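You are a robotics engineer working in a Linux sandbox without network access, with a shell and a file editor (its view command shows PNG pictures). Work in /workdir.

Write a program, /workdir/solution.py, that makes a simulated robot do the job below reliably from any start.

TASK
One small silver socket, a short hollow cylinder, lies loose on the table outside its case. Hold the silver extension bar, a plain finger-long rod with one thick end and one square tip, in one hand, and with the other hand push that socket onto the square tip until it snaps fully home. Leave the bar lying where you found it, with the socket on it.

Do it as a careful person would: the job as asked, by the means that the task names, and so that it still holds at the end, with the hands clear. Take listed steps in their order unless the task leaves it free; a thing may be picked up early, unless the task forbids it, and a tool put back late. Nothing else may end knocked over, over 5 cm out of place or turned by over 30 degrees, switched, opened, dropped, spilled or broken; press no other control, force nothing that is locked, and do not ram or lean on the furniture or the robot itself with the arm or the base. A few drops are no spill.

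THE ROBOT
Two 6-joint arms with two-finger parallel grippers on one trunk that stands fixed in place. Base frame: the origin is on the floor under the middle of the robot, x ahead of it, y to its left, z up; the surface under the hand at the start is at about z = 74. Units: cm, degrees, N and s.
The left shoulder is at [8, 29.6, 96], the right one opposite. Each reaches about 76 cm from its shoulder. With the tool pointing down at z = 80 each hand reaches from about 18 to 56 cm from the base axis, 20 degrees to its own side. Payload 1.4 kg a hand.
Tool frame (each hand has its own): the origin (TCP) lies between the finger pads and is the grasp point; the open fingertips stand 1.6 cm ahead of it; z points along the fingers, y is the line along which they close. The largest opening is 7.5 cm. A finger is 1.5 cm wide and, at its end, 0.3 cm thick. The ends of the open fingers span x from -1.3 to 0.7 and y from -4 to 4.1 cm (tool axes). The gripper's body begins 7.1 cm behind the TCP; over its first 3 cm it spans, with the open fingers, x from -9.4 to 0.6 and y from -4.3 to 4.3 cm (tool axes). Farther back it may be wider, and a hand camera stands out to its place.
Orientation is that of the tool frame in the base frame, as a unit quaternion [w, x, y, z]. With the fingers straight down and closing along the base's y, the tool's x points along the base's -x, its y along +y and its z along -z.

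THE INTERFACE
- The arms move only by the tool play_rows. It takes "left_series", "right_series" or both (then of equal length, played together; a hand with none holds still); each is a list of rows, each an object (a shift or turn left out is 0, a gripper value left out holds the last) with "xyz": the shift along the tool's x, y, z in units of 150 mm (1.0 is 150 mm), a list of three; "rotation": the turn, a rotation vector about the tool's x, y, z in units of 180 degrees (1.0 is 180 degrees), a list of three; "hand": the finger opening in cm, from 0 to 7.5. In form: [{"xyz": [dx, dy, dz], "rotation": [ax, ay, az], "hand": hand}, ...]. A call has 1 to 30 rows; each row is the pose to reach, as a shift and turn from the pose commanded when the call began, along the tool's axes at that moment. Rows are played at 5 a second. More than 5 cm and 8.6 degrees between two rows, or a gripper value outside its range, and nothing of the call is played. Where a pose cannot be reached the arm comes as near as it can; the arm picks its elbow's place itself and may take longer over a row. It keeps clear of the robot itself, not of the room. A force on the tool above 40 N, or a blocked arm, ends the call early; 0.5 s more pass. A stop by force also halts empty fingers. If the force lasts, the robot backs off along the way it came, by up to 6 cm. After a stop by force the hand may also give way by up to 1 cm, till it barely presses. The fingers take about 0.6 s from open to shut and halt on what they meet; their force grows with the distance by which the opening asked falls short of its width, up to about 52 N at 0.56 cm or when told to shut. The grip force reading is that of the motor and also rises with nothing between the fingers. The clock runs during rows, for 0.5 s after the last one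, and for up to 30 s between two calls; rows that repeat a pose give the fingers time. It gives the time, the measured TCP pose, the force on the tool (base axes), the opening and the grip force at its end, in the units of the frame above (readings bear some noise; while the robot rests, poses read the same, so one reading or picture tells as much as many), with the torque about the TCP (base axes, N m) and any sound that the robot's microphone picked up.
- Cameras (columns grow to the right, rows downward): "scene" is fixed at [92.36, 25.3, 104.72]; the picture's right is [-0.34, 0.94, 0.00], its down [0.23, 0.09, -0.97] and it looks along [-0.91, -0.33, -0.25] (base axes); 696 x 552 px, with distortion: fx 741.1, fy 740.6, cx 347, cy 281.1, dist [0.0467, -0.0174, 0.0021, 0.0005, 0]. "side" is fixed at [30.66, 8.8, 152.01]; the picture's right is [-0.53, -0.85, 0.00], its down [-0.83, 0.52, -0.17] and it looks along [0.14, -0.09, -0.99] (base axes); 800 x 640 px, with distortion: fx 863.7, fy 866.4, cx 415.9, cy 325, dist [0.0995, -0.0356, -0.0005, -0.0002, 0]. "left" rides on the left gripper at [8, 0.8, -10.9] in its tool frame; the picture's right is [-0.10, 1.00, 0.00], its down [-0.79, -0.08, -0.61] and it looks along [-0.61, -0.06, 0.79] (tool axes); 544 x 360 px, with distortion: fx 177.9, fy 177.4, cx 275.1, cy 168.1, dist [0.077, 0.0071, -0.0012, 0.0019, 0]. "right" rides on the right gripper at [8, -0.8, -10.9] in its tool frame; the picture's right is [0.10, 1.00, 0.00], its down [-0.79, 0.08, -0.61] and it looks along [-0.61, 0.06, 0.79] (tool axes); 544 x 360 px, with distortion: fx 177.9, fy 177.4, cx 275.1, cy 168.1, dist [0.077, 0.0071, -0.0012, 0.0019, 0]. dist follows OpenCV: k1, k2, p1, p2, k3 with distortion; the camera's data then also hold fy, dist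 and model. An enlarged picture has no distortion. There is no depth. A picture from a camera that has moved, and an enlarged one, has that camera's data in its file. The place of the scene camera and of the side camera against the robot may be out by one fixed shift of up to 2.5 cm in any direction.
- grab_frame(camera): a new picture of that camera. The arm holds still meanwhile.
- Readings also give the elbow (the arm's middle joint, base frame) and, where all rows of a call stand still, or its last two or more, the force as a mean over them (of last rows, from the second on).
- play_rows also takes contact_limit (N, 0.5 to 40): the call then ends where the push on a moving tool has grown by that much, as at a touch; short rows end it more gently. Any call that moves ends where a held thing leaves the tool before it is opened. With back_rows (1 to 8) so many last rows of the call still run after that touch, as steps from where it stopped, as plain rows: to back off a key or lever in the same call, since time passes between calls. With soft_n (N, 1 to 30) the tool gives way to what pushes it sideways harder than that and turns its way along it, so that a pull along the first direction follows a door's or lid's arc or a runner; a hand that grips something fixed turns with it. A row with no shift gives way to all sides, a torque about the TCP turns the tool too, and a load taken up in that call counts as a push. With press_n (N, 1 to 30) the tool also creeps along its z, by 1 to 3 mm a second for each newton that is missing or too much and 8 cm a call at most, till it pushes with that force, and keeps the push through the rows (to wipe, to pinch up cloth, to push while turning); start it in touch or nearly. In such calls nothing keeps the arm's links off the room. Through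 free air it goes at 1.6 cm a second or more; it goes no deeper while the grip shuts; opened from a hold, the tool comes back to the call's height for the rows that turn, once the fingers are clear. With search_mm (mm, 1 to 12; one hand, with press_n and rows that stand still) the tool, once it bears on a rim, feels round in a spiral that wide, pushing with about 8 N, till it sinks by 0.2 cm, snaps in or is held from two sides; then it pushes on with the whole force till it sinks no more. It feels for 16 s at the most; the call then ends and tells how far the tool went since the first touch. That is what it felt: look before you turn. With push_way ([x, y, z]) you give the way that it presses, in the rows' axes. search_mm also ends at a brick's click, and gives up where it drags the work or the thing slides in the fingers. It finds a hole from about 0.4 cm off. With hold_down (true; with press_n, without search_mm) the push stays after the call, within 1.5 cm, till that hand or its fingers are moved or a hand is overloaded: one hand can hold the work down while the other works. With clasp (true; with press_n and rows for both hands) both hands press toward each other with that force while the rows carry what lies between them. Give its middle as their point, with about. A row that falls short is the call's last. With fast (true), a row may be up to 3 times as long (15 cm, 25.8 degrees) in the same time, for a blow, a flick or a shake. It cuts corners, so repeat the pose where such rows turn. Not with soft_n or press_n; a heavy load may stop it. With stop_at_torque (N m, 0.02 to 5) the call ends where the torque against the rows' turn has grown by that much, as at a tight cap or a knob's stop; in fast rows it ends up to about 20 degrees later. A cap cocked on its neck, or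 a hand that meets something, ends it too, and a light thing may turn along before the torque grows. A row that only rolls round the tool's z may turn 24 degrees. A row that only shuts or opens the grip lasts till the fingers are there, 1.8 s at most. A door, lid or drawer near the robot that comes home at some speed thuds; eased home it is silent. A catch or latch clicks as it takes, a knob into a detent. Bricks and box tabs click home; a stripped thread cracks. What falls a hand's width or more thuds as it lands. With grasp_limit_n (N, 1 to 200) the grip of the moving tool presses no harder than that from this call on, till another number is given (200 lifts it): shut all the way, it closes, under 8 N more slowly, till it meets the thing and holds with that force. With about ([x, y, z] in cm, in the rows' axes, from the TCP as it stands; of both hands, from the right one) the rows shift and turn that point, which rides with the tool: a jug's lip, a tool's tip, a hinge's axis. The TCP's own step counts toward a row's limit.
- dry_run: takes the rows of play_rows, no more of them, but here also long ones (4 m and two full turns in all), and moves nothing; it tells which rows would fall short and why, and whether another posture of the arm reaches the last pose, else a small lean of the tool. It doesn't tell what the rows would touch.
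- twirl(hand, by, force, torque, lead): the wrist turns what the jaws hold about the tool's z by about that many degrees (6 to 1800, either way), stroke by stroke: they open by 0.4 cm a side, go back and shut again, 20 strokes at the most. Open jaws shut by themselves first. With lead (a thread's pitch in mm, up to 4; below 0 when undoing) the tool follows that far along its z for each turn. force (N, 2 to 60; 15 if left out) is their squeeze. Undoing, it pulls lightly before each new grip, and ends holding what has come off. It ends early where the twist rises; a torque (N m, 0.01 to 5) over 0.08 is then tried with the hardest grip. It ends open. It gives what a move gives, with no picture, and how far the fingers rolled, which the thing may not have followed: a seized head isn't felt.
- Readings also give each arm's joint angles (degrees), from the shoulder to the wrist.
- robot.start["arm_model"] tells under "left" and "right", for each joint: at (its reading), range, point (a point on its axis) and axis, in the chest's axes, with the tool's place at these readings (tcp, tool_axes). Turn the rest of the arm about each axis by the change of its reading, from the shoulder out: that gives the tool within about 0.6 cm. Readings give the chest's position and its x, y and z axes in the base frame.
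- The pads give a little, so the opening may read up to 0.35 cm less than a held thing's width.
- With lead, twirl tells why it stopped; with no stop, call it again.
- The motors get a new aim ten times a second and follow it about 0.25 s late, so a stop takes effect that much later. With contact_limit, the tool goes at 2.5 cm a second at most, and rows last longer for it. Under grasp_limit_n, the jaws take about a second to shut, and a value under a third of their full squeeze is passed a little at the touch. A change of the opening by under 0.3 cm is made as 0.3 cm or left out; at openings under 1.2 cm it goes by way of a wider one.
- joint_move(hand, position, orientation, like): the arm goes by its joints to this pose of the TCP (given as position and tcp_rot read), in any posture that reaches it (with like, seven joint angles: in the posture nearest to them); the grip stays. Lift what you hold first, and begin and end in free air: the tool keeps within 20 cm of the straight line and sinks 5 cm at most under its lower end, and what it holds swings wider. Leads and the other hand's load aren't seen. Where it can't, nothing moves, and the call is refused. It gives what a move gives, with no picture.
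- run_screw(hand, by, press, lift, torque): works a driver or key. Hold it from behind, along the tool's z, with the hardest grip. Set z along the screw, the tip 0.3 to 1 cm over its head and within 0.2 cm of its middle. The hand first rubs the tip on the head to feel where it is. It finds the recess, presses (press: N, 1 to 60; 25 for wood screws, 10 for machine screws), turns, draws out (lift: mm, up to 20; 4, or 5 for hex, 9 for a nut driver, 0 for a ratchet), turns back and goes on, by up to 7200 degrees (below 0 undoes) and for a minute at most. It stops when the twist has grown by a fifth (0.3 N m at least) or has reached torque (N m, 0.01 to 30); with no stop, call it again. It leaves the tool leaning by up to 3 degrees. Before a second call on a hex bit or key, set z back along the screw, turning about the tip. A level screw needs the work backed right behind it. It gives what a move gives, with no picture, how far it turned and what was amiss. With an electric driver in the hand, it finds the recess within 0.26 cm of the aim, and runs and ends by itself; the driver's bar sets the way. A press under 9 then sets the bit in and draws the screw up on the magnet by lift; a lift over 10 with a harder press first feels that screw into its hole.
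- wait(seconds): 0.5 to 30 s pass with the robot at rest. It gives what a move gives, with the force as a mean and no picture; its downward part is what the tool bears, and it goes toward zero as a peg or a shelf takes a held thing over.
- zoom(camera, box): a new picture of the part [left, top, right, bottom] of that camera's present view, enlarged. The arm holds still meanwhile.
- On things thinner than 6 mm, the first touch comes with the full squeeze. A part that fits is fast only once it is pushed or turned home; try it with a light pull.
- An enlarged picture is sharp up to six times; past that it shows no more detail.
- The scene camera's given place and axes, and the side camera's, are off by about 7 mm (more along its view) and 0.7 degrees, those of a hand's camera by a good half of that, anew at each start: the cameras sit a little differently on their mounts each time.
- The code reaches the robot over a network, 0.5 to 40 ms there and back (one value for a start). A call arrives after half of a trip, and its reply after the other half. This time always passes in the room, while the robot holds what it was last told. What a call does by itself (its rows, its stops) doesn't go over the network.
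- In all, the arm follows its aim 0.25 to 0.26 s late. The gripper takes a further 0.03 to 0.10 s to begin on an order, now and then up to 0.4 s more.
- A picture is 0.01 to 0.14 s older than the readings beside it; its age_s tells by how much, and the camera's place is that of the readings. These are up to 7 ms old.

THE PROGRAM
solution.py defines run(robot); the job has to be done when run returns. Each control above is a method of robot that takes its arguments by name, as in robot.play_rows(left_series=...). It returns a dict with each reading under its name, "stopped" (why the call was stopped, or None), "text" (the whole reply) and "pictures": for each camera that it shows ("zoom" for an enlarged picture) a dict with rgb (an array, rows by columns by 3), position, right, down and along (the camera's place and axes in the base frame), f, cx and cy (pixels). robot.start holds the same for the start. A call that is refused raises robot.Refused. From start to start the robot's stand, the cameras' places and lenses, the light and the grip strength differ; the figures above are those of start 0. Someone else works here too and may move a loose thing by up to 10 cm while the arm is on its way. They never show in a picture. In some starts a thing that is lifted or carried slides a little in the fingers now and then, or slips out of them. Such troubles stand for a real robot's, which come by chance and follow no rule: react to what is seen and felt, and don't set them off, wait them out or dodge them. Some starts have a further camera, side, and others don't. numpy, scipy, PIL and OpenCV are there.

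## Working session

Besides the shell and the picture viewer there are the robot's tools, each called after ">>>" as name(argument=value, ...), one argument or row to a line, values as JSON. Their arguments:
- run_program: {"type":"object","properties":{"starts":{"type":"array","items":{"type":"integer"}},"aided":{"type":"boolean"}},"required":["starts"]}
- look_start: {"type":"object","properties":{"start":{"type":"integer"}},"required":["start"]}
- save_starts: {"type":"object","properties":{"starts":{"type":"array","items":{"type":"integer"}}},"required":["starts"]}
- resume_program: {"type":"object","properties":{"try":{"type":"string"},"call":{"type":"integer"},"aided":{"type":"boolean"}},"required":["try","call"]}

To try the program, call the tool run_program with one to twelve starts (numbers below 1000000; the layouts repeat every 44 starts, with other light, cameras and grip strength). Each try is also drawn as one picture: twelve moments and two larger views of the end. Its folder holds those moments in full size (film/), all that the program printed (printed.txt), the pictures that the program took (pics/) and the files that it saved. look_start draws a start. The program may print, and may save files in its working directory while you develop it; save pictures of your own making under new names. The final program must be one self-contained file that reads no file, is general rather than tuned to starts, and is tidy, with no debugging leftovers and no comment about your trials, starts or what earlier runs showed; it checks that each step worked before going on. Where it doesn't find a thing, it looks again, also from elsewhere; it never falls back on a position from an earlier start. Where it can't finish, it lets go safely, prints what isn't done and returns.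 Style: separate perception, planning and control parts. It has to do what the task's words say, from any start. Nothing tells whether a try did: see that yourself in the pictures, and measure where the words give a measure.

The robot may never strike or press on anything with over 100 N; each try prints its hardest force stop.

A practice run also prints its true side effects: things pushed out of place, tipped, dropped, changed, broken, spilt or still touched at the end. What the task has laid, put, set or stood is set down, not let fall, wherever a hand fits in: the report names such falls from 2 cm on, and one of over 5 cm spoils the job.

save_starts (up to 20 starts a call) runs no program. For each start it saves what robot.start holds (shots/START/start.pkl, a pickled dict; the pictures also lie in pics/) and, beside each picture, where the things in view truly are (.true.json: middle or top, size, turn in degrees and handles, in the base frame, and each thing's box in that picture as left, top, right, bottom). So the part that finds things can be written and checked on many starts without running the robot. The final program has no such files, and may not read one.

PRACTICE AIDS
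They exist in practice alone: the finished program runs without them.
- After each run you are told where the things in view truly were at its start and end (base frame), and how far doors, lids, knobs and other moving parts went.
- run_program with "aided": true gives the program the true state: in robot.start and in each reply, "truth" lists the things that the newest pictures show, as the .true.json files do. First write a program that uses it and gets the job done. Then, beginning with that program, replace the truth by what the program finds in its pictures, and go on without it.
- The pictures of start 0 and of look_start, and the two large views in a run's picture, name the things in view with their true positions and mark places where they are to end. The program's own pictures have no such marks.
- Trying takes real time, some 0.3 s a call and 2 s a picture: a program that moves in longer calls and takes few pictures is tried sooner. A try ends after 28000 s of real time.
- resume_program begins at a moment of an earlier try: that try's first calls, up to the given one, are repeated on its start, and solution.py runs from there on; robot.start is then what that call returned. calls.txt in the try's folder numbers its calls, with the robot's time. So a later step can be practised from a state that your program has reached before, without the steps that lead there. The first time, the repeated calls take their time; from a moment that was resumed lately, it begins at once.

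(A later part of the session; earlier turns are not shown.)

```bash
cd /workdir/runs && for r in 036_start38; do echo == $r; grep -E "RIM|press #|pressing from|Setback|held " $r/log.txt | cut -c1-130 | sed 's/trim \[[^]]*\]//' | grep -v "F \[0\.  0\.  2.5\].*\[-[67]\."; done
```

```text
== 036_start38
  held left [-0.    0.02  0.25] [-0.   0.3  1.2] roll 168 0
  held right [ 0.13  0.   -0.  ] [ 0.   1.4 -0. ] roll 67 0
  pressing from [0.1  0.02 1.67] [-2.5 -0.1  0.4]
RIM -0.44
  press #121 F [0.  0.  2.5]  -> [ 0.39  0.61 -0.3 ] [ 0.2  0.4 -1.7]
RIMTEST 0.14 [ 0.39  0.61 -0.3 ]
  press #122 F [0. 0. 0.]  -> [1.26 0.89 1.22] [ 0.   0.3 -0.5]
RIM -0.43
  press #124 F [1.2 1.2 2.5]  -> [-0.2  -0.16 -0.54] [-7.   8.4 -2.4]
  press #125 F [0.  0.  2.5]  -> [-0.13 -0.03 -0.72] [ 1.2  0.1 -1.6]
  press #126 F [0. 0. 0.]  -> [-0.22 -0.01 -0.13] [ 2.2  0.  -1.7]
PRINT #126 Setback: the tip did not find the hole
  held left [-0.04  0.01  0.29] [-0.   0.5  0.4] roll 168 0
  held right [0.1  0.01 0.04] [-0.   1.2  0. ] roll -173 0
  pressing from [-0.09 -0.06  1.52] [-0.2  0.   0.3]
RIM -0.55
  press #151 F [1.2 1.2 2.5]  -> [-0.17 -0.14 -0.63] [-6.9  8.7 -2.8]
  press #152 F [0.  0.  2.5]  -> [-0.08 -0.03 -0.84] [ 1.6  0.1 -2.6]
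  press #153 F [0. 0. 0.]  -> [-0.18  0.05 -0.16] [ 3.   0.  -2.6]
PRINT #153 Setback: the tip did not find the hole
  held left [-0.02  0.02  0.25] [ 0.   1.4 -0. ] roll 169 0
  held right [ 0.1   0.01 -0.02] [-0.   3.1  0.5] roll -174 0
PRINT #171 Setback: the two parts are not seen together
  held left [-0.41  0.01  0.4 ] [ 0.2 20.9 -1.3] roll -169 None
  held right [-0.23  0.03  0.31] [ 0.3 20.5 -1.4] roll -177 None
  held left [0.12 0.   0.19] [-0.   0.7  0.2] roll 7 0
#222 t=279.8 stopped in row 8 (left hand): the held thing left the tool; the commanded pose is now the measured one ['stopped in r
PRINT #222 Setback: stopped in row 8 (left hand): the held thing left the tool
  held right [-0.15  0.    0.16] [ 0.4 21.5 -2.2] roll -178 None
#273 t=338.7 stopped in row 7 (left hand): the held thing left the tool; the commanded pose is now the measured one ['stopped in r
PRINT #273 Setback: stopped in row 7 (left hand): the held thing left the tool
  held right [-0.16  0.    0.18] [ 0.4 21.4 -2.3] roll -177 None
  held left [ 0.28 -0.01 -0.  ] [ 0.   1.7 -1.3] roll 18 0
  held right [0.23 0.   0.04] [-0.   0.4  0.3] roll 62 0
  pressing from [-0.07  0.2   1.38] [-0.8  0.1 -0.6]
RIM -0.3
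  press #411 F [1.2 1.2 2.5]  -> [-0.08 -0.26 -0.38] [-7.6  9.2 -0.9]
  press #412 F [0.  0.  2.5]  -> [-0.04 -0.1  -0.54] [0.4 1.3 0.9]
  press #413 F [0. 0. 0.]  -> [-0.02 -0.01 -0.02] [1.  2.8 0.7]
PRINT #413 Setback: the tip did not find the hole
  held left [ 0.23  0.01 -0.11] [ 0.   6.  -0.5] roll 20 0
  held right [ 0.2  -0.01  0.07] [-0.   0.4  0.2] roll 180 0
PRINT #436 Setback: the two parts are not seen together
  held left [ 0.11  0.01 -0.31] [-0.2 19.6  1.4] roll 17 None
  held right [ 0.22 -0.    0.02] [-0.   2.2  0.2] roll 178 0
  held left [ 0.09 -0.01  0.21] [-0.  -0.1 -0.4] roll 158 0
  pressing from [ 0.01 -0.07  1.68] [-0.9 -1.   0.8]
RIM -0.37
  press #514 F [1.2 1.2 2.5]  -> [-0.26 -0.13 -0.42] [-6.6  9.1 -1.6]
  press #515 F [0.  0.  2.5]  -> [-0.18 -0.06 -0.59] [ 1.1  0.3 -1.1]
  press #516 F [0. 0. 0.]  -> [-0.23 -0.03  0.01] [ 2.5  0.3 -1.1]
PRINT #516 Setback: the tip did not find the hole
  held left [ 0.29  0.03 -0.11] [-0.1 -4.4 -2.5] roll 158 0
  held right [0.18 0.01 0.03] [-0.   4.5  0.7] roll -179 0
#520 t=658.5 stopped in row 7 (left hand): the held thing left the tool; the commanded pose is now the measured one ['stopped in r
PRINT #520 Setback: stopped in row 7 (left hand): the held thing left the tool
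  held right [-0.08  0.02  0.25] [-0.2 11.2  1.6] roll -178 0
  held left [0.24 0.04 0.01] [-0.   0.6  1.4] roll 91 0
  pressing from [0.02 0.06 1.8 ] [ 0.5 -0.3  0.8]
  press #597 F [0.  0.  2.5]  -> [ 1.49 -0.34 -1.6 ] [-4.8  8.5  2.9]
RIM -0.4
  press #599 F [1.2 1.2 2.5]  -> [-0.37 -0.08 -0.41] [-7.7  8.9  1.3]
  press #600 F [0.  0.  2.5]  -> [-0.17  0.03 -0.35] [-0.3  0.5  2. ]
  press #601 F [0. 0. 0.]  -> [-0.01  0.02  0.28] [ 1.7 -0.3  2. ]
PRINT #601 Setback: the tip did not find the hole
  held left [0.22 0.03 0.04] [-0.   0.6  1.5] roll 91 0
  held right [ 0.09 -0.   -0.01] [ 0.1 11.8 -0.5] roll -179 0
  pressing from [0.19 0.04 1.59] [-0.1  0.3 -0.8]
  press #623 F [0.  0.  2.5]  -> [ 1.95 -0.26 -1.8 ] [-4.7  7.9  3.8]
RIM -0.29
  press #626 F [1.2 1.2 2.5]  -> [-0.22 -0.1  -0.31] [-8.   8.8  1.3]
  press #627 F [0.  0.  2.5]  -> [ 0.01 -0.02 -0.22] [-0.   0.8  2.5]
  press #628 F [0. 0. 0.]  -> [ 0.16 -0.02  0.39] [ 1.4 -0.   2.5]
PRINT #628 Setback: the tip did not find the hole
  held left [0.21 0.03 0.02] [-0.   1.5  1.1] roll 92 0
  held right [ 0.07 -0.    0.  ] [-0.  11.9  0. ] roll -178 0
  pressing from [0.07 0.06 1.67] [ 0.7 -0.5 -0.3]
  press #649 F [0.  0.  2.5]  -> [ 1.61 -0.33 -1.59] [-4.8  8.7  3. ]
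RIM -0.38
  press #651 F [1.2 1.2 2.5]  -> [-0.32 -0.09 -0.29] [-7.8  9.1  1.6]
  press #652 F [0.  0.  2.5]  -> [-0.06  0.01 -0.16] [-0.5  1.   2.1]
  press #653 F [0. 0. 0.]  -> [-0.48  0.21  1.31] [-0.2  0.6  2. ]
PRINT #653 Setback: the tip did not find the hole
  held left [0.2  0.03 0.03] [-0.   1.5  1.2] roll 92 0
  held right [ 0.1  -0.   -0.03] [-0.  11.9  0.3] roll -180 0
  pressing from [0.05 0.03 1.7 ] [ 0.9  0.1 -0.1]
  press #674 F [0.  0.  2.5]  -> [ 1.49 -0.22 -1.52] [-4.8  8.5  2.7]
RIM -0.41
  press #676 F [1.2 1.2 2.5]  -> [-0.32 -0.1  -0.35] [-7.3  9.2  1.5]
  press #677 F [0.  0.  2.5]  -> [-0.06  0.01 -0.23] [-0.3  0.8  1.9]
  press #678 F [0. 0. 0.]  -> [-0.37  0.29  1.27] [0.  0.5 1.7]
PRINT #678 Setback: the tip did not find the hole
  held left [0.18 0.03 0.04] [-0.   1.3  1.2] roll 92 0
  held right [ 0.09 -0.01 -0.02] [ 0.1 11.8 -0.5] roll -179 0
  pressing from [ 0.11 -0.01  1.75] [ 0.1 -0.7  0.5]
  press #699 F [0.  0.  2.5]  -> [ 2.   -0.1  -1.68] [-4.6  8.2  3.6]
RIM -0.22
  press #701 F [1.2 1.2 2.5]  -> [-0.33 -0.13 -0.09] [-8.2  9.   1.9]
  press #702 F [0.  0.  2.5]  -> [-0.08 -0.02  0.03] [-0.8  0.7  2.5]
  press #703 F [0. 0. 0.]  -> [ 0.06 -0.07  0.59] [0.8 0.  2.4]
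PRINT #703 Setback: the tip did not find the hole
  held left [0.15 0.03 0.09] [-0.   1.7  1.4] roll 92 0
  held right [ 0.08 -0.01  0.01] [ 0.1 11.7 -1.1] roll -178 0
  pressing from [-0.03 -0.05  1.68] [-0.7 -0.5  0.6]
  press #724 F [0.  0.  2.5]  -> [ 2.05  0.11 -1.72] [-4.5  8.3  3.6]
RIM -0.33
  press #726 F [1.2 1.2 2.5]  -> [-0.31 -0.18 -0.24] [-7.9  8.9  1.8]
  press #727 F [0.  0.  2.5]  -> [-0.08 -0.05 -0.15] [-0.6  0.8  2.5]
  press #728 F [0. 0. 0.]  -> [ 0.07 -0.06  0.5 ] [1.3 0.  2.5]
PRINT #728 Setback: the tip did not find the hole
  held left [0.15 0.03 0.05] [-0.   2.4  1.4] roll 93 0
  held right [ 0.07 -0.01  0.02] [ 0.1 11.6 -0.8] roll -178 0
  pressing from [0.2  0.15 1.45] [-0.1  0.6 -0.5]
  press #749 F [0.  0.  2.5]  -> [ 1.66 -0.4  -1.51] [-5.3  8.7  3.1]
RIM -0.65
  press #751 F [1.2 1.2 2.5]  -> [-0.27  0.02 -0.65] [-7.2  8.6  1.5]
  press #752 F [0.  0.  2.5]  -> [-0.01  0.09 -0.57] [0.6 0.8 2.3]
  press #753 F [0. 0. 0.]  -> [0.14 0.11 0.03] [2.  0.2 2.5]
PRINT #753 Setback: the tip did not find the hole
  held left [ 0.19  0.03 -0.01] [-0.   3.   1.1] roll 93 0
  held right [ 0.07 -0.01  0.02] [ 0.1 11.7 -0.6] roll -178 0
```

```bash
cd /workdir && wc -l src/*.py && cat dev/build.sh && cat src/i_job.py
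```

```text
  123 src/a_geometry.py
  131 src/b_shapes.py
  144 src/c_fit.py
   55 src/d_camera.py
   57 src/e_search.py
  162 src/f_pair.py
  233 src/g_plan.py
  119 src/h_rig.py
  337 src/i_job.py
 1361 total
#!/bin/bash
# usage: build.sh [extra dev files]  -> solution.py
cd /workdir
python3 - "$@" <<'P'
import sys,glob
parts=[open(f).read().strip('\n') for f in sorted(glob.glob('src/*.py'))]
text='\n\n\n'.join(parts)+'\n'
open('dev/full.py','w').write(text)
for f in sys.argv[1:]: text+=open('dev/'+f).read()
open('solution.py','w').write(text)
compile(text,'solution.py','exec')
P
# ======================================================================================
# Control: finding, taking and laying down
# ======================================================================================

class Handler:
    """What one hand does with one part."""

    # Height over the grasp, opening, tolerance of the move, and the miss that still lets the hand go on.
    DESCENT = ((9.0, 7.5, 3.0, 4.0), (5.0, 5.5, 0.6, 2.0), (2.5, 4.0, 0.2, 1.0),
               (1.0, 3.4, 0.15, 0.7), (0.3, 3.0, 0.08, 0.5), (0.0, 3.0, 0.08, 0.45))

    def __init__(self, rig, camera, thing):
        self.rig, self.camera, self.thing = rig, camera, thing
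        self.hand, self.arm = thing.hand, rig.arms[thing.hand]

    def rise(self, height):
        goal = raised(self.rig.tool(self.hand), height)
        self.rig.move({self.hand: goal}, pace=1.2)
        self.rig.settle(self.hand, goal, 1.2, tries=2)

    def back_off(self, distance):
        """Draws the hand back along the axis of its part."""
        tool = self.rig.commanded[self.hand]
        self.rig.move({self.hand: shifted(tool, -distance * (tool @ hold_pose(self.thing.part))[:3, 2])}, pace=1.2)

    def clear_table(self, height):
        shortfall = TABLE_Z + 1.3 + height - self.rig.tool(self.hand)[2, 3]
        if shortfall > 2.0:
            self.rise(shortfall)

    def stand_by(self):
        height = 14.0 if self.thing.held is None else CARRY_HEIGHT
        goal = waiting_pose(self.hand, height)
        if apart(self.rig.commanded[self.hand], goal, 10.0) > 2.0:
            self.clear_table(min(height, 9.0))
            self.rig.move({self.hand: goal})

    def sight(self, poses, doubt, rolls=(0.0,), part=None):
        """Looks at the part near some poses in one place; gives the best fit, in the base frame."""
        part, tool = part or self.thing.part, self.rig.tool(self.hand)
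        picture = self.camera.look_at(part, inverse(tool) @ poses[0], 1.3 + 2 * doubt)
        fit = NO_FIT
        for depth in (0.0, 1.2):  # a weak fit may be one at a wrong distance, on the reflections inside the outline
            wider = self.camera.locate(picture, part, inverse(tool) @ poses, self.rig.opening(self.hand),
                                       (doubt, doubt, min(1.0 + 5 * (doubt + depth), 5.0), 6.0, depth), rolls)
            fit = wider if wider.score > fit.score + 0.04 else fit
            if fit.score > 0.5:
                break
        return fit._replace(pose=tool @ fit.pose)

    def sight_either_way(self, lying, doubt):
        part = self.thing.part
        return self.sight([lying, reversed_pose(part, lying)], doubt, part.rolls())

    def survey(self):
        """The likeliest fit of the part in the camera's present view of the table, in the base frame."""
        camera, part, tool, opening = self.camera, self.thing.part, self.rig.tool(self.hand), self.rig.opening(self.hand)
        camera.calibrate(opening)
        eye, fits = tool @ camera.mount, []
        for spot in glinting_spots(camera.zoom([camera.matrix[0, 2], 0.0], 2.5), eye, part):
            picture = camera.zoom(*camera.framing(transform(inverse(tool), [spot]), part.length / 2 + 1.5))
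            fits.append(camera.locate(picture, part, inverse(tool) @ rough_poses(picture, eye, part, spot),
                                      opening, (0.2, 0.25, 5.0, 10.0, 1.8), part.rolls()[::2]))
        fit = max(fits, key=lambda fit: fit.score, default=NO_FIT)
        return fit._replace(pose=tool @ fit.pose)

    def candidates(self):
        """Poses at which the part may lie, as seen from one lookout after another."""
        place, self.thing.place = self.thing.place, None
        for lookout in lookouts(self.arm, place):
            self.clear_table(9.0)
            self.rig.move({self.hand: lookout}, 7.5, 3.5)
            fit = self.survey()
            if fit.score > SEEN - 0.1:
                fit = self.sight_either_way(levelled(self.thing.part, fit.pose), 0.8)
            if fit.score > SEEN - 0.05:
                yield levelled(self.thing.part, fit.pose)

    def approach(self, lying, wanted):
        """Brings the open fingers round the part, looking at each step; tells the hold, or None if the part is lost."""
        rig, part, step = self.rig, self.thing.part, 0
        for tries in range(len(self.DESCENT) + 7):
            height, opening, tolerance, allowed = self.DESCENT[step]
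            if step < 2:
                hold = reaching_hold(self.arm, part, lying, wanted)
            if hold is None:
                return None
            before = rig.tool(self.hand)
            rig.reach(self.hand, grasp_pose(part, lying, hold, height), tolerance, opening, 0.4 + 0.25 * height)
            doubt = min(0.15 + 0.12 * apart(before, rig.tool(self.hand), 10.0), 1.7)
            if step == 0:
                self.camera.calibrate(rig.opening(self.hand))
            fit = self.sight_either_way(lying, doubt) if step < 2 else self.sight([lying], doubt)
            if fit.score < SEEN:
                return None
            lying = self.thing.place = fit.pose
            miss = apart(rig.tool(self.hand), grasp_pose(part, lying, hold, height), 4.0)
            step += miss < allowed + 0.1 * (tries - step)  # the table may keep a fingertip from going lower
            if step == len(self.DESCENT):
                return hold
        return None

    def take(self, wanted):
        """Finds the part and shuts the fingers on it."""
        thing = self.thing
        thing.hold = next(filter(None, (self.approach(lying, wanted) for lying in self.candidates())), None)
        if thing.hold is None:
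            raise Setback(f"the {thing.part.name} was not found within reach")
        roll = roll_in_hand(inverse(self.rig.tool(self.hand)) @ thing.place)
        thing.held = hold_pose(thing.part, thing.hold) @ screw(roll)
        self.rig.grip(self.hand, 0.0, 6)

    def has_lost_it(self):
        """Notes where the held part is, and whether the fingers have shut on nothing."""
        thing = self.thing
        if thing.held is not None:
            thing.place = self.rig.tool(self.hand) @ thing.held
            if self.rig.opening(self.hand) < thing.part.radius:
                thing.held = thing.hold = None
        return thing.held is None

    def check_hold(self):
        """Measures how the part lies in the fingers."""
        thing = self.thing
        if self.has_lost_it():
            raise Setback(f"the {thing.part.name} is not in the fingers")
        fit = self.sight([thing.place], 0.35, np.radians([-15, 0, 15]))
        if fit.score > SEEN:
            thing.held = inverse(self.rig.tool(self.hand)) @ fit.pose
        if fit.score < SEEN or (thing.hold and apart(unrolled(thing.held), hold_pose(thing.part, thing.hold), 2.0) > 1.0):
            thing.hold = None

    def lay_down(self, lying):
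        thing, hand = self.thing, self.hand
        goal = release_pose(thing, lying)
        self.clear_table(CARRY_HEIGHT)
        self.rig.move({hand: raised(goal, CARRY_HEIGHT)})
        self.rig.reach(hand, raised(goal, 1.2), 0.15)
        self.rig.lower(hand, 1.2)
        thing.held, thing.hold, thing.place = None, None, lying
        for opening in (1.9, 2.4, 3.2):
            self.rig.grip(hand, opening, 3)
        self.rise(5.5)


# ======================================================================================
# Control: joining the parts
# ======================================================================================

class Joiner:
    """What both hands do together."""

    PRELOAD, OFFSET, TILT = 2.5, 0.32, 8.5  # of the tip as it lands on the socket: N, cm and degrees
    SWEEPS = (((2.3, 0.3), 0.0), ((0.6, 2.3), 0.0), ((2.3, 1.0), 3.0), ((1.0, 2.3), -3.0), ((1.2, 1.2), 0.0))
    EASING = touch(4, PRELOAD), touch(2, PRELOAD)  # depths compare only under the same load

    def __init__(self, rig, cameras, bar, socket):
        self.rig, self.cameras, self.bar, self.socket = rig, cameras, bar, socket
        self.pair = self.pressing = None

    def meet(self):
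        """Brings the hands into each other's view, twisted so that the two squares agree."""
        rig, bar, socket = self.rig, self.bar, self.socket
        for _ in range(3):
            meeting = Meeting(rig.arms, bar, socket)
            distant = meeting.tools(16.0, meeting.ASIDE)
            for hand in sorted(HANDS, key=lambda hand: SIDE[hand] * rig.commanded[hand][1, 3]):
                rig.move({hand: distant[hand]})
            rig.move(meeting.tools(5.0, meeting.ASIDE))
            self.pair = Pair(rig, self.cameras, bar, socket)
            self.pair.look(HEX_ROLLS)
            if abs(Meeting.twist_for(bar, socket) - meeting.twist) < 10 * DEGREE:
                return
            rig.move(distant)
        raise Setback("the roll of the squares is not clear")

    def line_up(self):
        """Brings the socket's square hole in front of the tip."""
        socket = self.socket
        for gap, tolerance, drift in ((4.0, 0.4, 0.6), (1.5, 0.2, 0.15)):
            self.rig.reach(socket.hand, self.pair.socket_tool(gap), tolerance, point=on_axis(socket.held, SOCKET.length))
            self.pair.loosen_skew(drift, 3 * drift)
            self.pair.look()
        self.pressing = Pressing(self.rig, self.pair)

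    def press(self, *legs):
        self.rig.play(self.pressing.paths(*legs))
        return self.pair.misfit()

    def land(self):
        """Sets the tip down tilted and off centre, so that one corner dips into the hole; gives the gap then read."""
        stance = {"offset": self.OFFSET, "tilt": self.TILT}
        for _ in range(7):
            misfit = self.press(touch(6, gap=1.5, **stance), touch(5, **stance), touch(4, self.PRELOAD, **stance))
            if misfit[:2].min() > 0.09 and misfit[:2].max() < 0.62:
                return misfit[2]
            self.pressing.trim[3:5] += 0.85 * (self.OFFSET - misfit[:2])
        raise Setback("the tip could not be set on the socket")

    def engage(self):
        """Slides the dipped corner to the hole's corner, straightens up, and tries whether the tip goes deeper."""
        rim = self.land()
        misfit = self.press(*[touch(4, self.PRELOAD, side, tilt=self.TILT, roll=roll) for side, roll in self.SWEEPS])
        if np.abs(misfit[:2]).max() < 0.4:
            misfit = self.press(touch(10, 3.5, (1.0, 1.0)), touch(3, 5.0), touch(3, 8.0), touch(2, 8.0), *self.EASING)
            if misfit[2] < rim - 0.35 and np.abs(misfit[:2]).max() < 0.45:
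                return
        self.press(touch(8, gap=1.5))
        raise Setback("the tip did not find the hole")

    def press_home(self):
        """Presses till the socket snaps, and tries it with a light pull."""
        for force in (24.0, 30.0):
            pressed = self.press(touch(10, force), touch(4, force), touch(6, 8.0), *self.EASING)[2]
            if self.rig.snapped:
                break
        self.rig.snapped = self.press(touch(4, -4.0), touch(1, -4.0))[2] < pressed + 1.3
        if not self.rig.snapped:
            raise Setback("the socket did not snap home")
        self.press(touch(4, 1.0), touch(2))


# ======================================================================================
# Control: the job
# ======================================================================================

class Job:
    TRIES = 16

    def __init__(self, robot):
        self.rig = Rig(robot)
        self.cameras = {hand: Camera(robot, hand, self.rig.reported(hand)) for hand in HANDS}
        self.bar, self.socket = Thing(BAR, "left"), Thing(SOCKET, "right")
        self.handlers = {thing.hand: Handler(self.rig, self.cameras[thing.hand], thing)
                         for thing in (self.bar, self.socket)}
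        self.home = self.home_hold = None

    def fetch(self, thing, wanted):
        """Gets a part into its hand with the wanted hold, by way of a handier place if need be."""
        handler = self.handlers[thing.hand]
        for _ in range(3):
            if thing.hold == wanted:
                return
            self.handlers[OTHER[thing.hand]].stand_by()
            if thing.held is not None:
                handler.lay_down(handy_place(handler.arm, thing, wanted))
            handler.take(wanted)
            if thing is self.bar and self.home is None:
                self.home, self.home_hold = thing.place, thing.hold
            handler.rise(CARRY_HEIGHT)
            handler.check_hold()
        if thing.hold != wanted:
            raise Setback(f"the {thing.part.name} is not held well")

    def join(self):
        self.fetch(self.bar, WORKING_HOLD)
        self.fetch(self.socket, WORKING_HOLD)
        joiner = Joiner(self.rig, self.cameras, self.bar, self.socket)
        joiner.meet()
        joiner.line_up()
        joiner.engage()
        joiner.press_home()

    def take_stock(self):
        """Finds out what the hands hold, leaves a fitted socket to the bar, and takes the hands apart."""
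        rig, bar, socket = self.rig, self.bar, self.socket
        bar_handler, socket_handler = self.handlers[bar.hand], self.handlers[socket.hand]
        bar.part = FITTED_BAR if rig.snapped else BAR
        bar_is_loose, socket_is_loose = bar_handler.has_lost_it(), socket_handler.has_lost_it()
        if rig.snapped and not socket_is_loose:
            if bar_is_loose:
                bar_handler.back_off(4.0)
                bar_handler.stand_by()
                socket_handler.lay_down(lying_at(SOCKET, socket.place[:2, 3], heading_of(socket.place)))
            else:
                socket.held = socket.hold = None
                rig.grip(socket.hand, 4.0, 5)
        if apart(*map(rig.tool, HANDS), 0.0) < 14.0:
            socket_handler.back_off(5.0)
        for handler in self.handlers.values():
            if handler.thing.held is not None:
                handler.check_hold()

    def put_back(self):
        """Lays the bar where it was found, and looks whether it lies there with the socket on it."""
        bar, handler = self.bar, self.handlers[self.bar.hand]
        self.fetch(bar, self.home_hold)
        self.handlers[self.socket.hand].stand_by()
        handler.lay_down(self.home)
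        fitted, bare = (handler.sight([self.home], 1.0, BAR.rolls(), part) for part in (FITTED_BAR, BAR))
        if bare.score > max(fitted.score + 0.12, CLEARLY_SEEN):
            self.rig.snapped = False
            raise Setback("the socket has come off the bar")
        if fitted.score < SEEN - 0.05 or apart(upright(fitted.pose), upright(self.home), 5.0) > 2.5:
            raise Setback("the bar does not lie where it was found")

    def let_go(self):
        """Lays down whatever is still held, and takes both hands clear."""
        for thing in (self.socket, self.bar):
            handler = self.handlers[thing.hand]
            if not handler.has_lost_it():
                self.handlers[OTHER[thing.hand]].stand_by()
                at_home = thing is self.bar and thing.hold == self.home_hold
                handler.lay_down(self.home if at_home else handy_place(handler.arm, thing, WORKING_HOLD))
        for handler in self.handlers.values():
            handler.stand_by()

    def work(self):
        self.take_stock()
        if not self.rig.snapped:
            self.join()
            self.take_stock()
        self.put_back()


def persist(steps, tries):
    """Runs the steps till they get through, and tells whether they did."""
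    for _ in range(tries):
        try:
            for step in steps:
                step()
            return True
        except (Setback, ValueError, cv2.error) as setback:  # a fit that breaks down is a setback too
            print("Setback:", setback)
    return False


def run(robot):
    job = Job(robot)
    done = persist([job.work], Job.TRIES)
    persist([job.take_stock, job.let_go], 4)
    if done:
        print("The socket is on the bar, and the bar lies where it was found.")
    elif job.rig.snapped:
        print("Not done: the socket is on the bar, but the bar was not seen back in its place.")
    else:
        print("Not done: the socket is not on the bar.")
```

```bash
cd /workdir && cat src/h_rig.py src/g_plan.py
```

```text
# ======================================================================================
# Control: the arms
# ======================================================================================

class Rig:
    """Both arms: what they were told, what they read, and the moves that the job is made of."""

    FRICTION = np.radians([0.2, 0.8, 0.3, 0.4, 0.4, 0.4])  # by which a joint stops short of its command
    FINEST = np.radians([0.025, 0.025, 0.03, 0.05, 0.06, 0.12])  # joint errors that are left alone

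    def __init__(self, robot):
        self.robot, self.reading, self.snapped = robot, robot.start, False
        self.arms = {hand: Arm(robot.start, hand) for hand in HANDS}
        self.commanded = {hand: self.reported(hand) for hand in HANDS}
        self.lag = {hand: np.outer([-1, 1], self.FRICTION) for hand in HANDS}

    def reported(self, hand):
        w, x, y, z = self.reading[hand + "_tcp_rot"]
        return frame(Rotation.from_quat([x, y, z, w]).as_matrix(), self.reading[hand + "_position"])

    def angles(self, hand):
        """The joint angles, with their rounding reduced by means of the pose reading."""
        angles = np.radians(self.reading[hand + "_joint angles"])[self.arms[hand].used]
        tool, jacobian, _ = self.arms[hand].chain(angles)
        weights = 1 / np.repeat([0.012, 0.0008, 0.0006, 0.0006], 3)
        error = np.r_[steps_from(tool, 0.0, self.reported(hand)), np.zeros(6)]
        return angles + least_squares(np.vstack([jacobian, np.eye(6)]) * weights[:, None], error * weights)

    def tool(self, hand):
        return self.arms[hand].pose(self.angles(hand))

    def opening(self, hand):
        return self.reading[hand + "_width"]

    def rows(self, hand, poses, opening):
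        steps = steps_from(np.eye(4), 0.0, inverse(self.commanded[hand]) @ poses)
        grip = {} if opening is None else {"hand": float(opening)}
        return [{"xyz": (step[:3] / 15).tolist(), "rotation": (step[3:] / np.pi).tolist(), **grip} for step in steps]

    def call(self, control, **arguments):
        try:
            self.reading = control(**arguments)
        except self.robot.Refused as refusal:
            raise Setback(f"a move was refused: {refusal}") from refusal
        self.snapped |= "snap" in self.reading["text"]
        if self.reading["stopped"]:
            self.commanded = {hand: self.reported(hand) for hand in HANDS}
            raise Setback(self.reading["stopped"].split(";")[0])

    def anchor(self):
        """Commands the arms to stay where they are, so that their command is known again."""
        self.commanded = {hand: self.reported(hand) for hand in HANDS}
        reading = self.reading
        for hand in HANDS:
            self.call(self.robot.joint_move, hand=hand, position=reading[hand + "_position"],
                      orientation=reading[hand + "_tcp_rot"], like=reading[hand + "_joint angles"])

    def play(self, paths, opening=None):
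        """Plays the hands' paths together; a shorter one waits at its end."""
        count = max(len(path) for path in paths.values())
        for first in range(0, count, 30):
            numbers = np.arange(first, min(first + 30, count))
            pieces = {hand: np.asarray(path)[np.minimum(numbers, len(path) - 1)] for hand, path in paths.items()}
            self.call(self.robot.play_rows,
                      **{hand + "_series": self.rows(hand, piece, opening) for hand, piece in pieces.items()})
            if "out of reach" in self.reading["text"]:
                self.anchor()
                raise Setback("an arm fell short of its path")
            self.commanded.update({hand: piece[-1] for hand, piece in pieces.items()})

    def move(self, goals, opening=None, pace=2.5):
        paths = {hand: route(self.arms[hand], self.commanded[hand], goal, pace) for hand, goal in goals.items()}
        self.play({hand: [*path, path[-1]] for hand, path in paths.items()}, opening)

    def grip(self, hand, opening, rows=4):
        self.play({hand: [self.commanded[hand]] * rows}, opening)

    def correction(self, hand, goal, point):
        """The error of a point of the tool, and joint steps against it that spare the stiffest joint."""
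        tool, jacobian, _ = self.arms[hand].chain(self.angles(hand), point)
        error = np.r_[transform(goal, point) - transform(tool, point), turn_between(tool, goal)]
        weights = np.repeat([1.0, 2.0, 0.05, 0.05], 3)
        system, wanted = np.vstack([jacobian, np.eye(6)]) * weights[:, None], np.r_[error, np.zeros(6)] * weights
        steps = least_squares(system, wanted)
        if abs(steps[1]) < 0.6 * DEGREE:
            steps = np.insert(least_squares(np.delete(system, 1, 1), wanted), 1, 0.0)
        return error, steps

    def settle(self, hand, goal, tolerance, point=(0.0, 0.0, 0.0), tries=7):
        """Brings a point of the tool to its goal against the joints' friction, which it learns."""
        lag = self.lag[hand]
        for _ in range(tries):
            error, steps = self.correction(hand, goal, point)
            if np.linalg.norm(error[:3]) < tolerance and np.linalg.norm(error[3:]) < 1.5 * DEGREE:
                return
            before, moving, ways = self.angles(hand), np.abs(steps) > self.FINEST, (steps > 0).astype(int)
            command = before + np.where(moving, steps + lag[ways, np.arange(6)], lag.mean(0))
            self.move({hand: self.arms[hand].pose(command)}, pace=1.5)
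            after = self.angles(hand)
            for joint in np.flatnonzero(moving):
                way = np.sign(steps[joint])
                if (after[joint] - before[joint]) * way > 0.06 * DEGREE:
                    lag[ways[joint], joint] += (command[joint] - after[joint] - lag[ways[joint], joint]) / 2
                else:
                    lag[ways[joint], joint] += way * 0.075 * DEGREE
            np.clip(lag, -3 * self.FRICTION, 3 * self.FRICTION, out=lag)

    def reach(self, hand, goal, tolerance, opening=None, pace=2.5, point=(0.0, 0.0, 0.0)):
        self.move({hand: goal}, opening, pace)
        self.settle(hand, goal, tolerance, point)

    def lower(self, hand, expected):
        """Lowers the hand by about this much, and on till the table stops it."""
        self.move({hand: raised(self.commanded[hand], -expected)}, pace=0.4)
        for _ in range(6):
            height = self.tool(hand)[2, 3]
            self.move({hand: raised(self.commanded[hand], -0.5)}, pace=0.3)
            if self.tool(hand)[2, 3] > height - 0.2:
                return
# ======================================================================================
# Planning
# ======================================================================================

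CARRY_HEIGHT = 4.0  # low, so that a part that slips does not fall far

# How far the hand leans back along the part, whether the mating end points at the hand's camera, and how
# far the hand cants about the part's axis.  The working hold is for the pressing; the others, best first,
# reach a part that points another way or lies far out.
Hold = namedtuple("Hold", "lean backward cant")
HOLDS = [Hold(lean * DEGREE, backward, cant * DEGREE) for cant in (0, 12, -12, 22, -22)
         for lean, backward in ((32, False), (0, False), (0, True), (16, True), (32, True))]
WORKING_HOLD = HOLDS[0]


class Arm:
    """The joints of one arm.  Angles and poses may come in batches."""

    STIFFNESS = np.array([8e3, 8e3, 8e3, 1e3, 1e3, 1e3])  # of the joints' servos, in N cm per radian
    STRAIGHTEST_ELBOW = 26 * DEGREE

    def __init__(self, start, hand):
        model = start["arm_model"][hand]
        chest = frame(nearest_rotation(start["chest axes"]), start["chest position"])
        self.used = np.flatnonzero(np.any(model["axis"], axis=1))
        self.zero = np.radians(model["at"])[self.used]
        self.low, self.high = (np.radians(model["range"])[self.used] + [2 * DEGREE, -2 * DEGREE]).T
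        self.low[2] = max(self.low[2], self.STRAIGHTEST_ELBOW)
        self.points = transform(chest, model["point"])[self.used]
        self.axes = unit(np.array(model["axis"])[self.used]) @ chest[:3, :3].T
        self.tool = chest @ frame(nearest_rotation(model["tool_axes"]), model["tcp"])

    def chain(self, angles, point=(0.0, 0.0, 0.0)):
        """The tool's pose, the Jacobian of a point of the tool, and the places of the joints."""
        link, places, axes = frame(origin=np.zeros(np.shape(angles)[:-1] + (3,))), [], []
        for pivot, axis, angle in zip(self.points, self.axes, np.moveaxis(angles - self.zero, -1, 0)):
            turn = rotation(np.multiply.outer(angle, axis))
            link = link @ frame(turn, pivot - turn @ pivot)
            places.append(link[..., :3, :3] @ pivot + link[..., :3, 3])
            axes.append(link[..., :3, :3] @ axis)
        tool, places, axes = link @ self.tool, np.stack(places, -2), np.stack(axes, -2)
        levers = (tool[..., :3, :3] @ np.asarray(point) + tool[..., :3, 3])[..., None, :] - places
        return tool, np.swapaxes(np.concatenate([np.cross(axes, levers), axes], -1), -1, -2), places

    def pose(self, angles):
        return self.chain(angles)[0]

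    def solve(self, goals, rounds=20):
        """Joint angles for tool poses, and their distance from the joints' limits (below 0: out of reach)."""
        toward = goals[..., :2, 3] - self.points[0, :2]
        angles = np.zeros(goals.shape[:-2] + (6,)) + np.radians([0, 30, 100, 20, 90, 0])
        angles[..., 0] = self.axes[0, 2] * np.arctan2(toward[..., 1], toward[..., 0])
        weights = np.array([1, 1, 1, 20, 20, 20.0])[:, None]
        for _ in range(rounds):
            tool, jacobian, _ = self.chain(angles)
            error, jacobian = steps_from(tool, 0.0, goals)[..., None] * weights, jacobian * weights
            transposed = np.swapaxes(jacobian, -1, -2)
            step = np.linalg.solve(transposed @ jacobian + np.eye(6), transposed @ error)[..., 0]
            step /= np.maximum(1.0, 2 * np.abs(step).max(-1, keepdims=True))
            angles = np.clip(angles + step, self.low, self.high)
        margin = np.minimum(angles - self.low, self.high - angles).min(-1) / DEGREE
        return angles, margin - 5 * np.linalg.norm(error, axis=(-1, -2))


def hold_pose(part, hold=WORKING_HOLD):
    """How a part is to lie in the fingers: held by its rear end, with the fingertips just off the table."""
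    axes = rotation([0.0, hold.lean - np.pi / 2, 0.0])
    overlap = part.radius - 0.12 - 0.8 * abs(hold.cant)
    over_fingertip = frame(axes, [0.55, 0.0, 1.57] - overlap * axes[:, 0])
    return over_fingertip @ (FACING @ screw(0.0, -1.55) if hold.backward else screw(0.0, -0.55))


def upright(pose):
    """The pose rolled about its own axis till its x points down."""
    return pose @ screw(np.arctan2(-pose[..., 2, 1], -pose[..., 2, 0]))


def roll_in_hand(held):
    return np.arctan2(-held[2, 1], held[2, 0])


def unrolled(held):
    return held @ screw(-roll_in_hand(held))


def grasp_pose(part, lying, hold=WORKING_HOLD, height=0.0):
    """The tool pose for a grasp, or above it.  A backward hold comes in along the fingers, to keep the part in view."""
    grasp = upright(lying) @ screw(hold.cant) @ inverse(hold_pose(part, hold))
    return grasp @ screw(0.0, -height) if hold.backward else raised(grasp, height)


def release_pose(thing, lying):
    """The tool pose at which a held part lies so on the table."""
    return upright(lying) @ screw(thing.hold.cant if thing.hold else 0.0) @ inverse(unrolled(thing.held))


def reaching_hold(arm, part, lying, wanted):
    """The wanted hold if the arm reaches it, or else the best one that it reaches, if any."""
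    holds = [wanted] + HOLDS
    low, high = (np.array([grasp_pose(part, lying, hold, height) for hold in holds]) for height in (0.0, 7.0))
    margins = np.minimum(arm.solve(low)[1] - 4.0, arm.solve(high)[1])
    return next((hold for hold, margin in zip(holds, margins) if margin > 0.0), None)


def handy_place(arm, thing, wanted):
    """A pose on the free table near the robot, where a part can be laid and taken anew with the wanted hold."""
    places = np.array([lying_at(thing.part, [38.0, 8.0 * SIDE[thing.hand]], heading)
                       for heading in np.arange(24) * np.pi / 12])
    margins = [arm.solve(tools)[1] for tools in (release_pose(thing, places), grasp_pose(thing.part, places, wanted))]
    return places[np.minimum(*margins).argmax()]


def waiting_pose(hand, height):
    """A tool pose to the hand's own side, clear of the other arm's work."""
    return grasp_pose(BAR, level_frame([34.0, 26.0 * SIDE[hand], TABLE_Z + 0.8 + height], -SIDE[hand] * 60 * DEGREE))


def lookouts(arm, place):
    """Tool poses from which a hand's camera sees a part's last place, then the table ahead, near, aside and far."""
    side = np.sign(arm.points[0, 1])
    views = [(36, 0, 0, 20), (28, 0, 0, 0), (28, 24 * side, 0, 0), (33, 0, 35, 20), (33, 0, -35, 20), (40, 0, 0, 25)]
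    if place is not None:
        way = place[:2, 3] - arm.points[0, :2]
        lean = np.interp(np.linalg.norm(way), [22, 35, 55], [0, 18, 30])
        views.insert(0, (*(place[:2, 3] - (0.7 * lean - 5) * unit(way)), np.arctan2(way[1], way[0]) / DEGREE, lean))
    for x, y, heading, lean in views:
        yield frame(Rotation.from_euler("ZY", [heading, 180 - lean], degrees=True).as_matrix(), [x, y, TABLE_Z + 24.5])


def resampled(wanted, known, angles):
    return np.transpose([np.interp(wanted, known, joint) for joint in angles.T])


def route(arm, start, goal, pace):
    """Poses at most `pace` cm apart on a straight line, along which a level part stays level.

    Where the arm cannot follow the line, it goes by its joints to where it can again, or stops.
    """
    level = grasp_pose(BAR, level_frame([0.0, 0.0, 0.0], 0.0))[:3, :3]
    ends = np.array([start, goal])
    line = np.linspace(*np.c_[ends[:, :3, 3], Rotation.from_matrix(ends[:, :3, :3] @ level.T).as_euler("ZYX")], 40)
    angles, margins = arm.solve(frame(Rotation.from_euler("ZYX", line[:, 3:]).as_matrix() @ level, line[:, :3]))
    reached = np.union1d(0, np.flatnonzero(margins > -0.5))
    angles = resampled(np.arange(len(line)), reached, angles[reached])
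    poses = arm.pose(angles)
    shifts, turns = np.linalg.norm(steps_from(poses[:-1], 0.0, poses[1:]).reshape(-1, 2, 3), axis=2).T
    progress = np.r_[0.0, np.cumsum(np.maximum(shifts / pace, turns / (6 * DEGREE)) + 1e-6)]
    share = np.linspace(0.0, 1.0, int(1.3 * progress[-1]) + 2)[1:]
    share -= 0.3 * np.sin(2 * np.pi * share) / (2 * np.pi)
    return arm.pose(resampled(share * progress[-1], progress, angles))


class Meeting:
    """Where and how the hands bring the parts together.

    The hands are twisted against each other about the parts' axis by 45 to 90 degrees: that lines
    the squares up, keeps the grippers' bodies apart and gives the cameras two different views.
    """

    ASIDE = 9.0  # from there each camera sees the other part in full
    BULK = np.array([[8.0, 0.0, -10.9, 1.0], [0.6, 5.0, -7.0, 1.0], [0.6, -5.0, -7.0, 1.0]]).T

    def __init__(self, arms, bar, socket):
        self.bar, self.socket, self.twist = bar, socket, self.twist_for(bar, socket)
        mean = np.array([36.0, 0.0, 0.0, 0.0])
        deviation = np.array([3.0, 8.0, 20 * DEGREE, 12 * DEGREE])
        for _ in range(4):
            choices = mean + deviation * RANDOM.normal(size=(150, 4))
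            self.axis = self.axes_for(choices)
            best = choices[np.argsort(-self.comfort(arms) + 0.7 * np.abs(choices[:, 1]))[:15]]
            mean, deviation = best.mean(0), 1.2 * best.std(0)
        self.axis = self.axes_for(best[0])

    @staticmethod
    def twist_for(bar, socket):
        twist = (roll_in_hand(bar.held) + roll_in_hand(socket.held)) % (np.pi / 2)
        return twist if twist > np.pi / 4 else twist - np.pi / 2

    def axes_for(self, choices):
        x, y, heading, roll = np.moveaxis(choices, -1, 0)
        origin = np.stack([x, y, np.full_like(x, TABLE_Z + 0.8 + CARRY_HEIGHT)], -1)
        return level_frame(origin, heading - SIDE[self.bar.hand] * np.pi / 2) @ screw(roll)

    def comfort(self, arms):
        """The least distance from a joint limit, less a penalty for coming near the table."""
        worst = np.inf
        for gap, aside in ((5.0, self.ASIDE), (SEATED_GAP, 0.0)):
            for hand, tools in self.tools(gap, aside).items():
                angles, margin = arms[hand].solve(tools, 12)
                wrist = arms[hand].chain(angles)[2][:, 3:, 2].min(1)
                lowest = np.minimum(wrist - 4.0, (tools @ self.BULK)[:, 2].min(1) - 2.0)
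                worst = np.minimum(worst, margin - 5 * np.maximum(0.0, TABLE_Z + 3.0 - lowest))
        return worst

    def tools(self, gap, aside=0.0):
        """Both tool poses for a gap; the socket's hand may stand aside, toward the side that it leans to."""
        beside = shifted(self.axis, -np.sign(self.twist) * aside * self.axis[..., :3, 1])
        bar = self.axis @ screw(-self.twist / 2, -BAR.length - gap / 2)
        socket = beside @ screw(self.twist / 2, SOCKET.length + gap / 2) @ FACING
        return {self.bar.hand: bar @ inverse(unrolled(self.bar.held)),
                self.socket.hand: socket @ inverse(unrolled(self.socket.held))}


def touch(rows, push=0.0, side=(0.0, 0.0), gap=0.0, offset=0.0, tilt=0.0, roll=0.0):
    """A leg of Pressing: its rows, then the tip's force on the socket and the misfit to aim for at its end."""
    return rows, np.r_[side, push, offset, offset, gap, np.radians([-tilt, tilt, roll])]


class Pressing:
    """Rows that make the soft arms press the parts together.

    A joint's torque grows with the angle by which it trails its command, so each joint is
    commanded ahead by just the angle that gives the wanted force at the contact.
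    """

    def __init__(self, rig, pair):
        bar, socket = pair.things
        axes = (rig.tool(bar.hand) @ bar.held)[:3, :3]
        self.arms, self.rest, self.gains = rig.arms, {}, {}
        self.last, self.trim = np.zeros(9), np.r_[0.0, 0.0, 0.0, -pair.misfit()]
        for thing, sign in ((bar, 1.0), (socket, -1.0)):
            self.rest[thing.hand] = rig.angles(thing.hand)
            jacobian = rig.arms[thing.hand].chain(self.rest[thing.hand], on_axis(thing.held, thing.part.length))[1]
            self.gains[thing.hand] = sign * np.vstack([axes.T @ jacobian[:3] / Arm.STIFFNESS,
                                                       -np.linalg.solve(jacobian, block_diag(axes, axes)).T / 2])

    def paths(self, *legs):
        states = [self.last]
        for rows, end in legs:
            states += list(np.linspace(states[-1], end + self.trim, rows + 1)[1:])
        self.last = states[-1]
        return {hand: self.arms[hand].pose(rest + np.array(states[1:]) @ self.gains[hand])
                for hand, rest in self.rest.items()}
```

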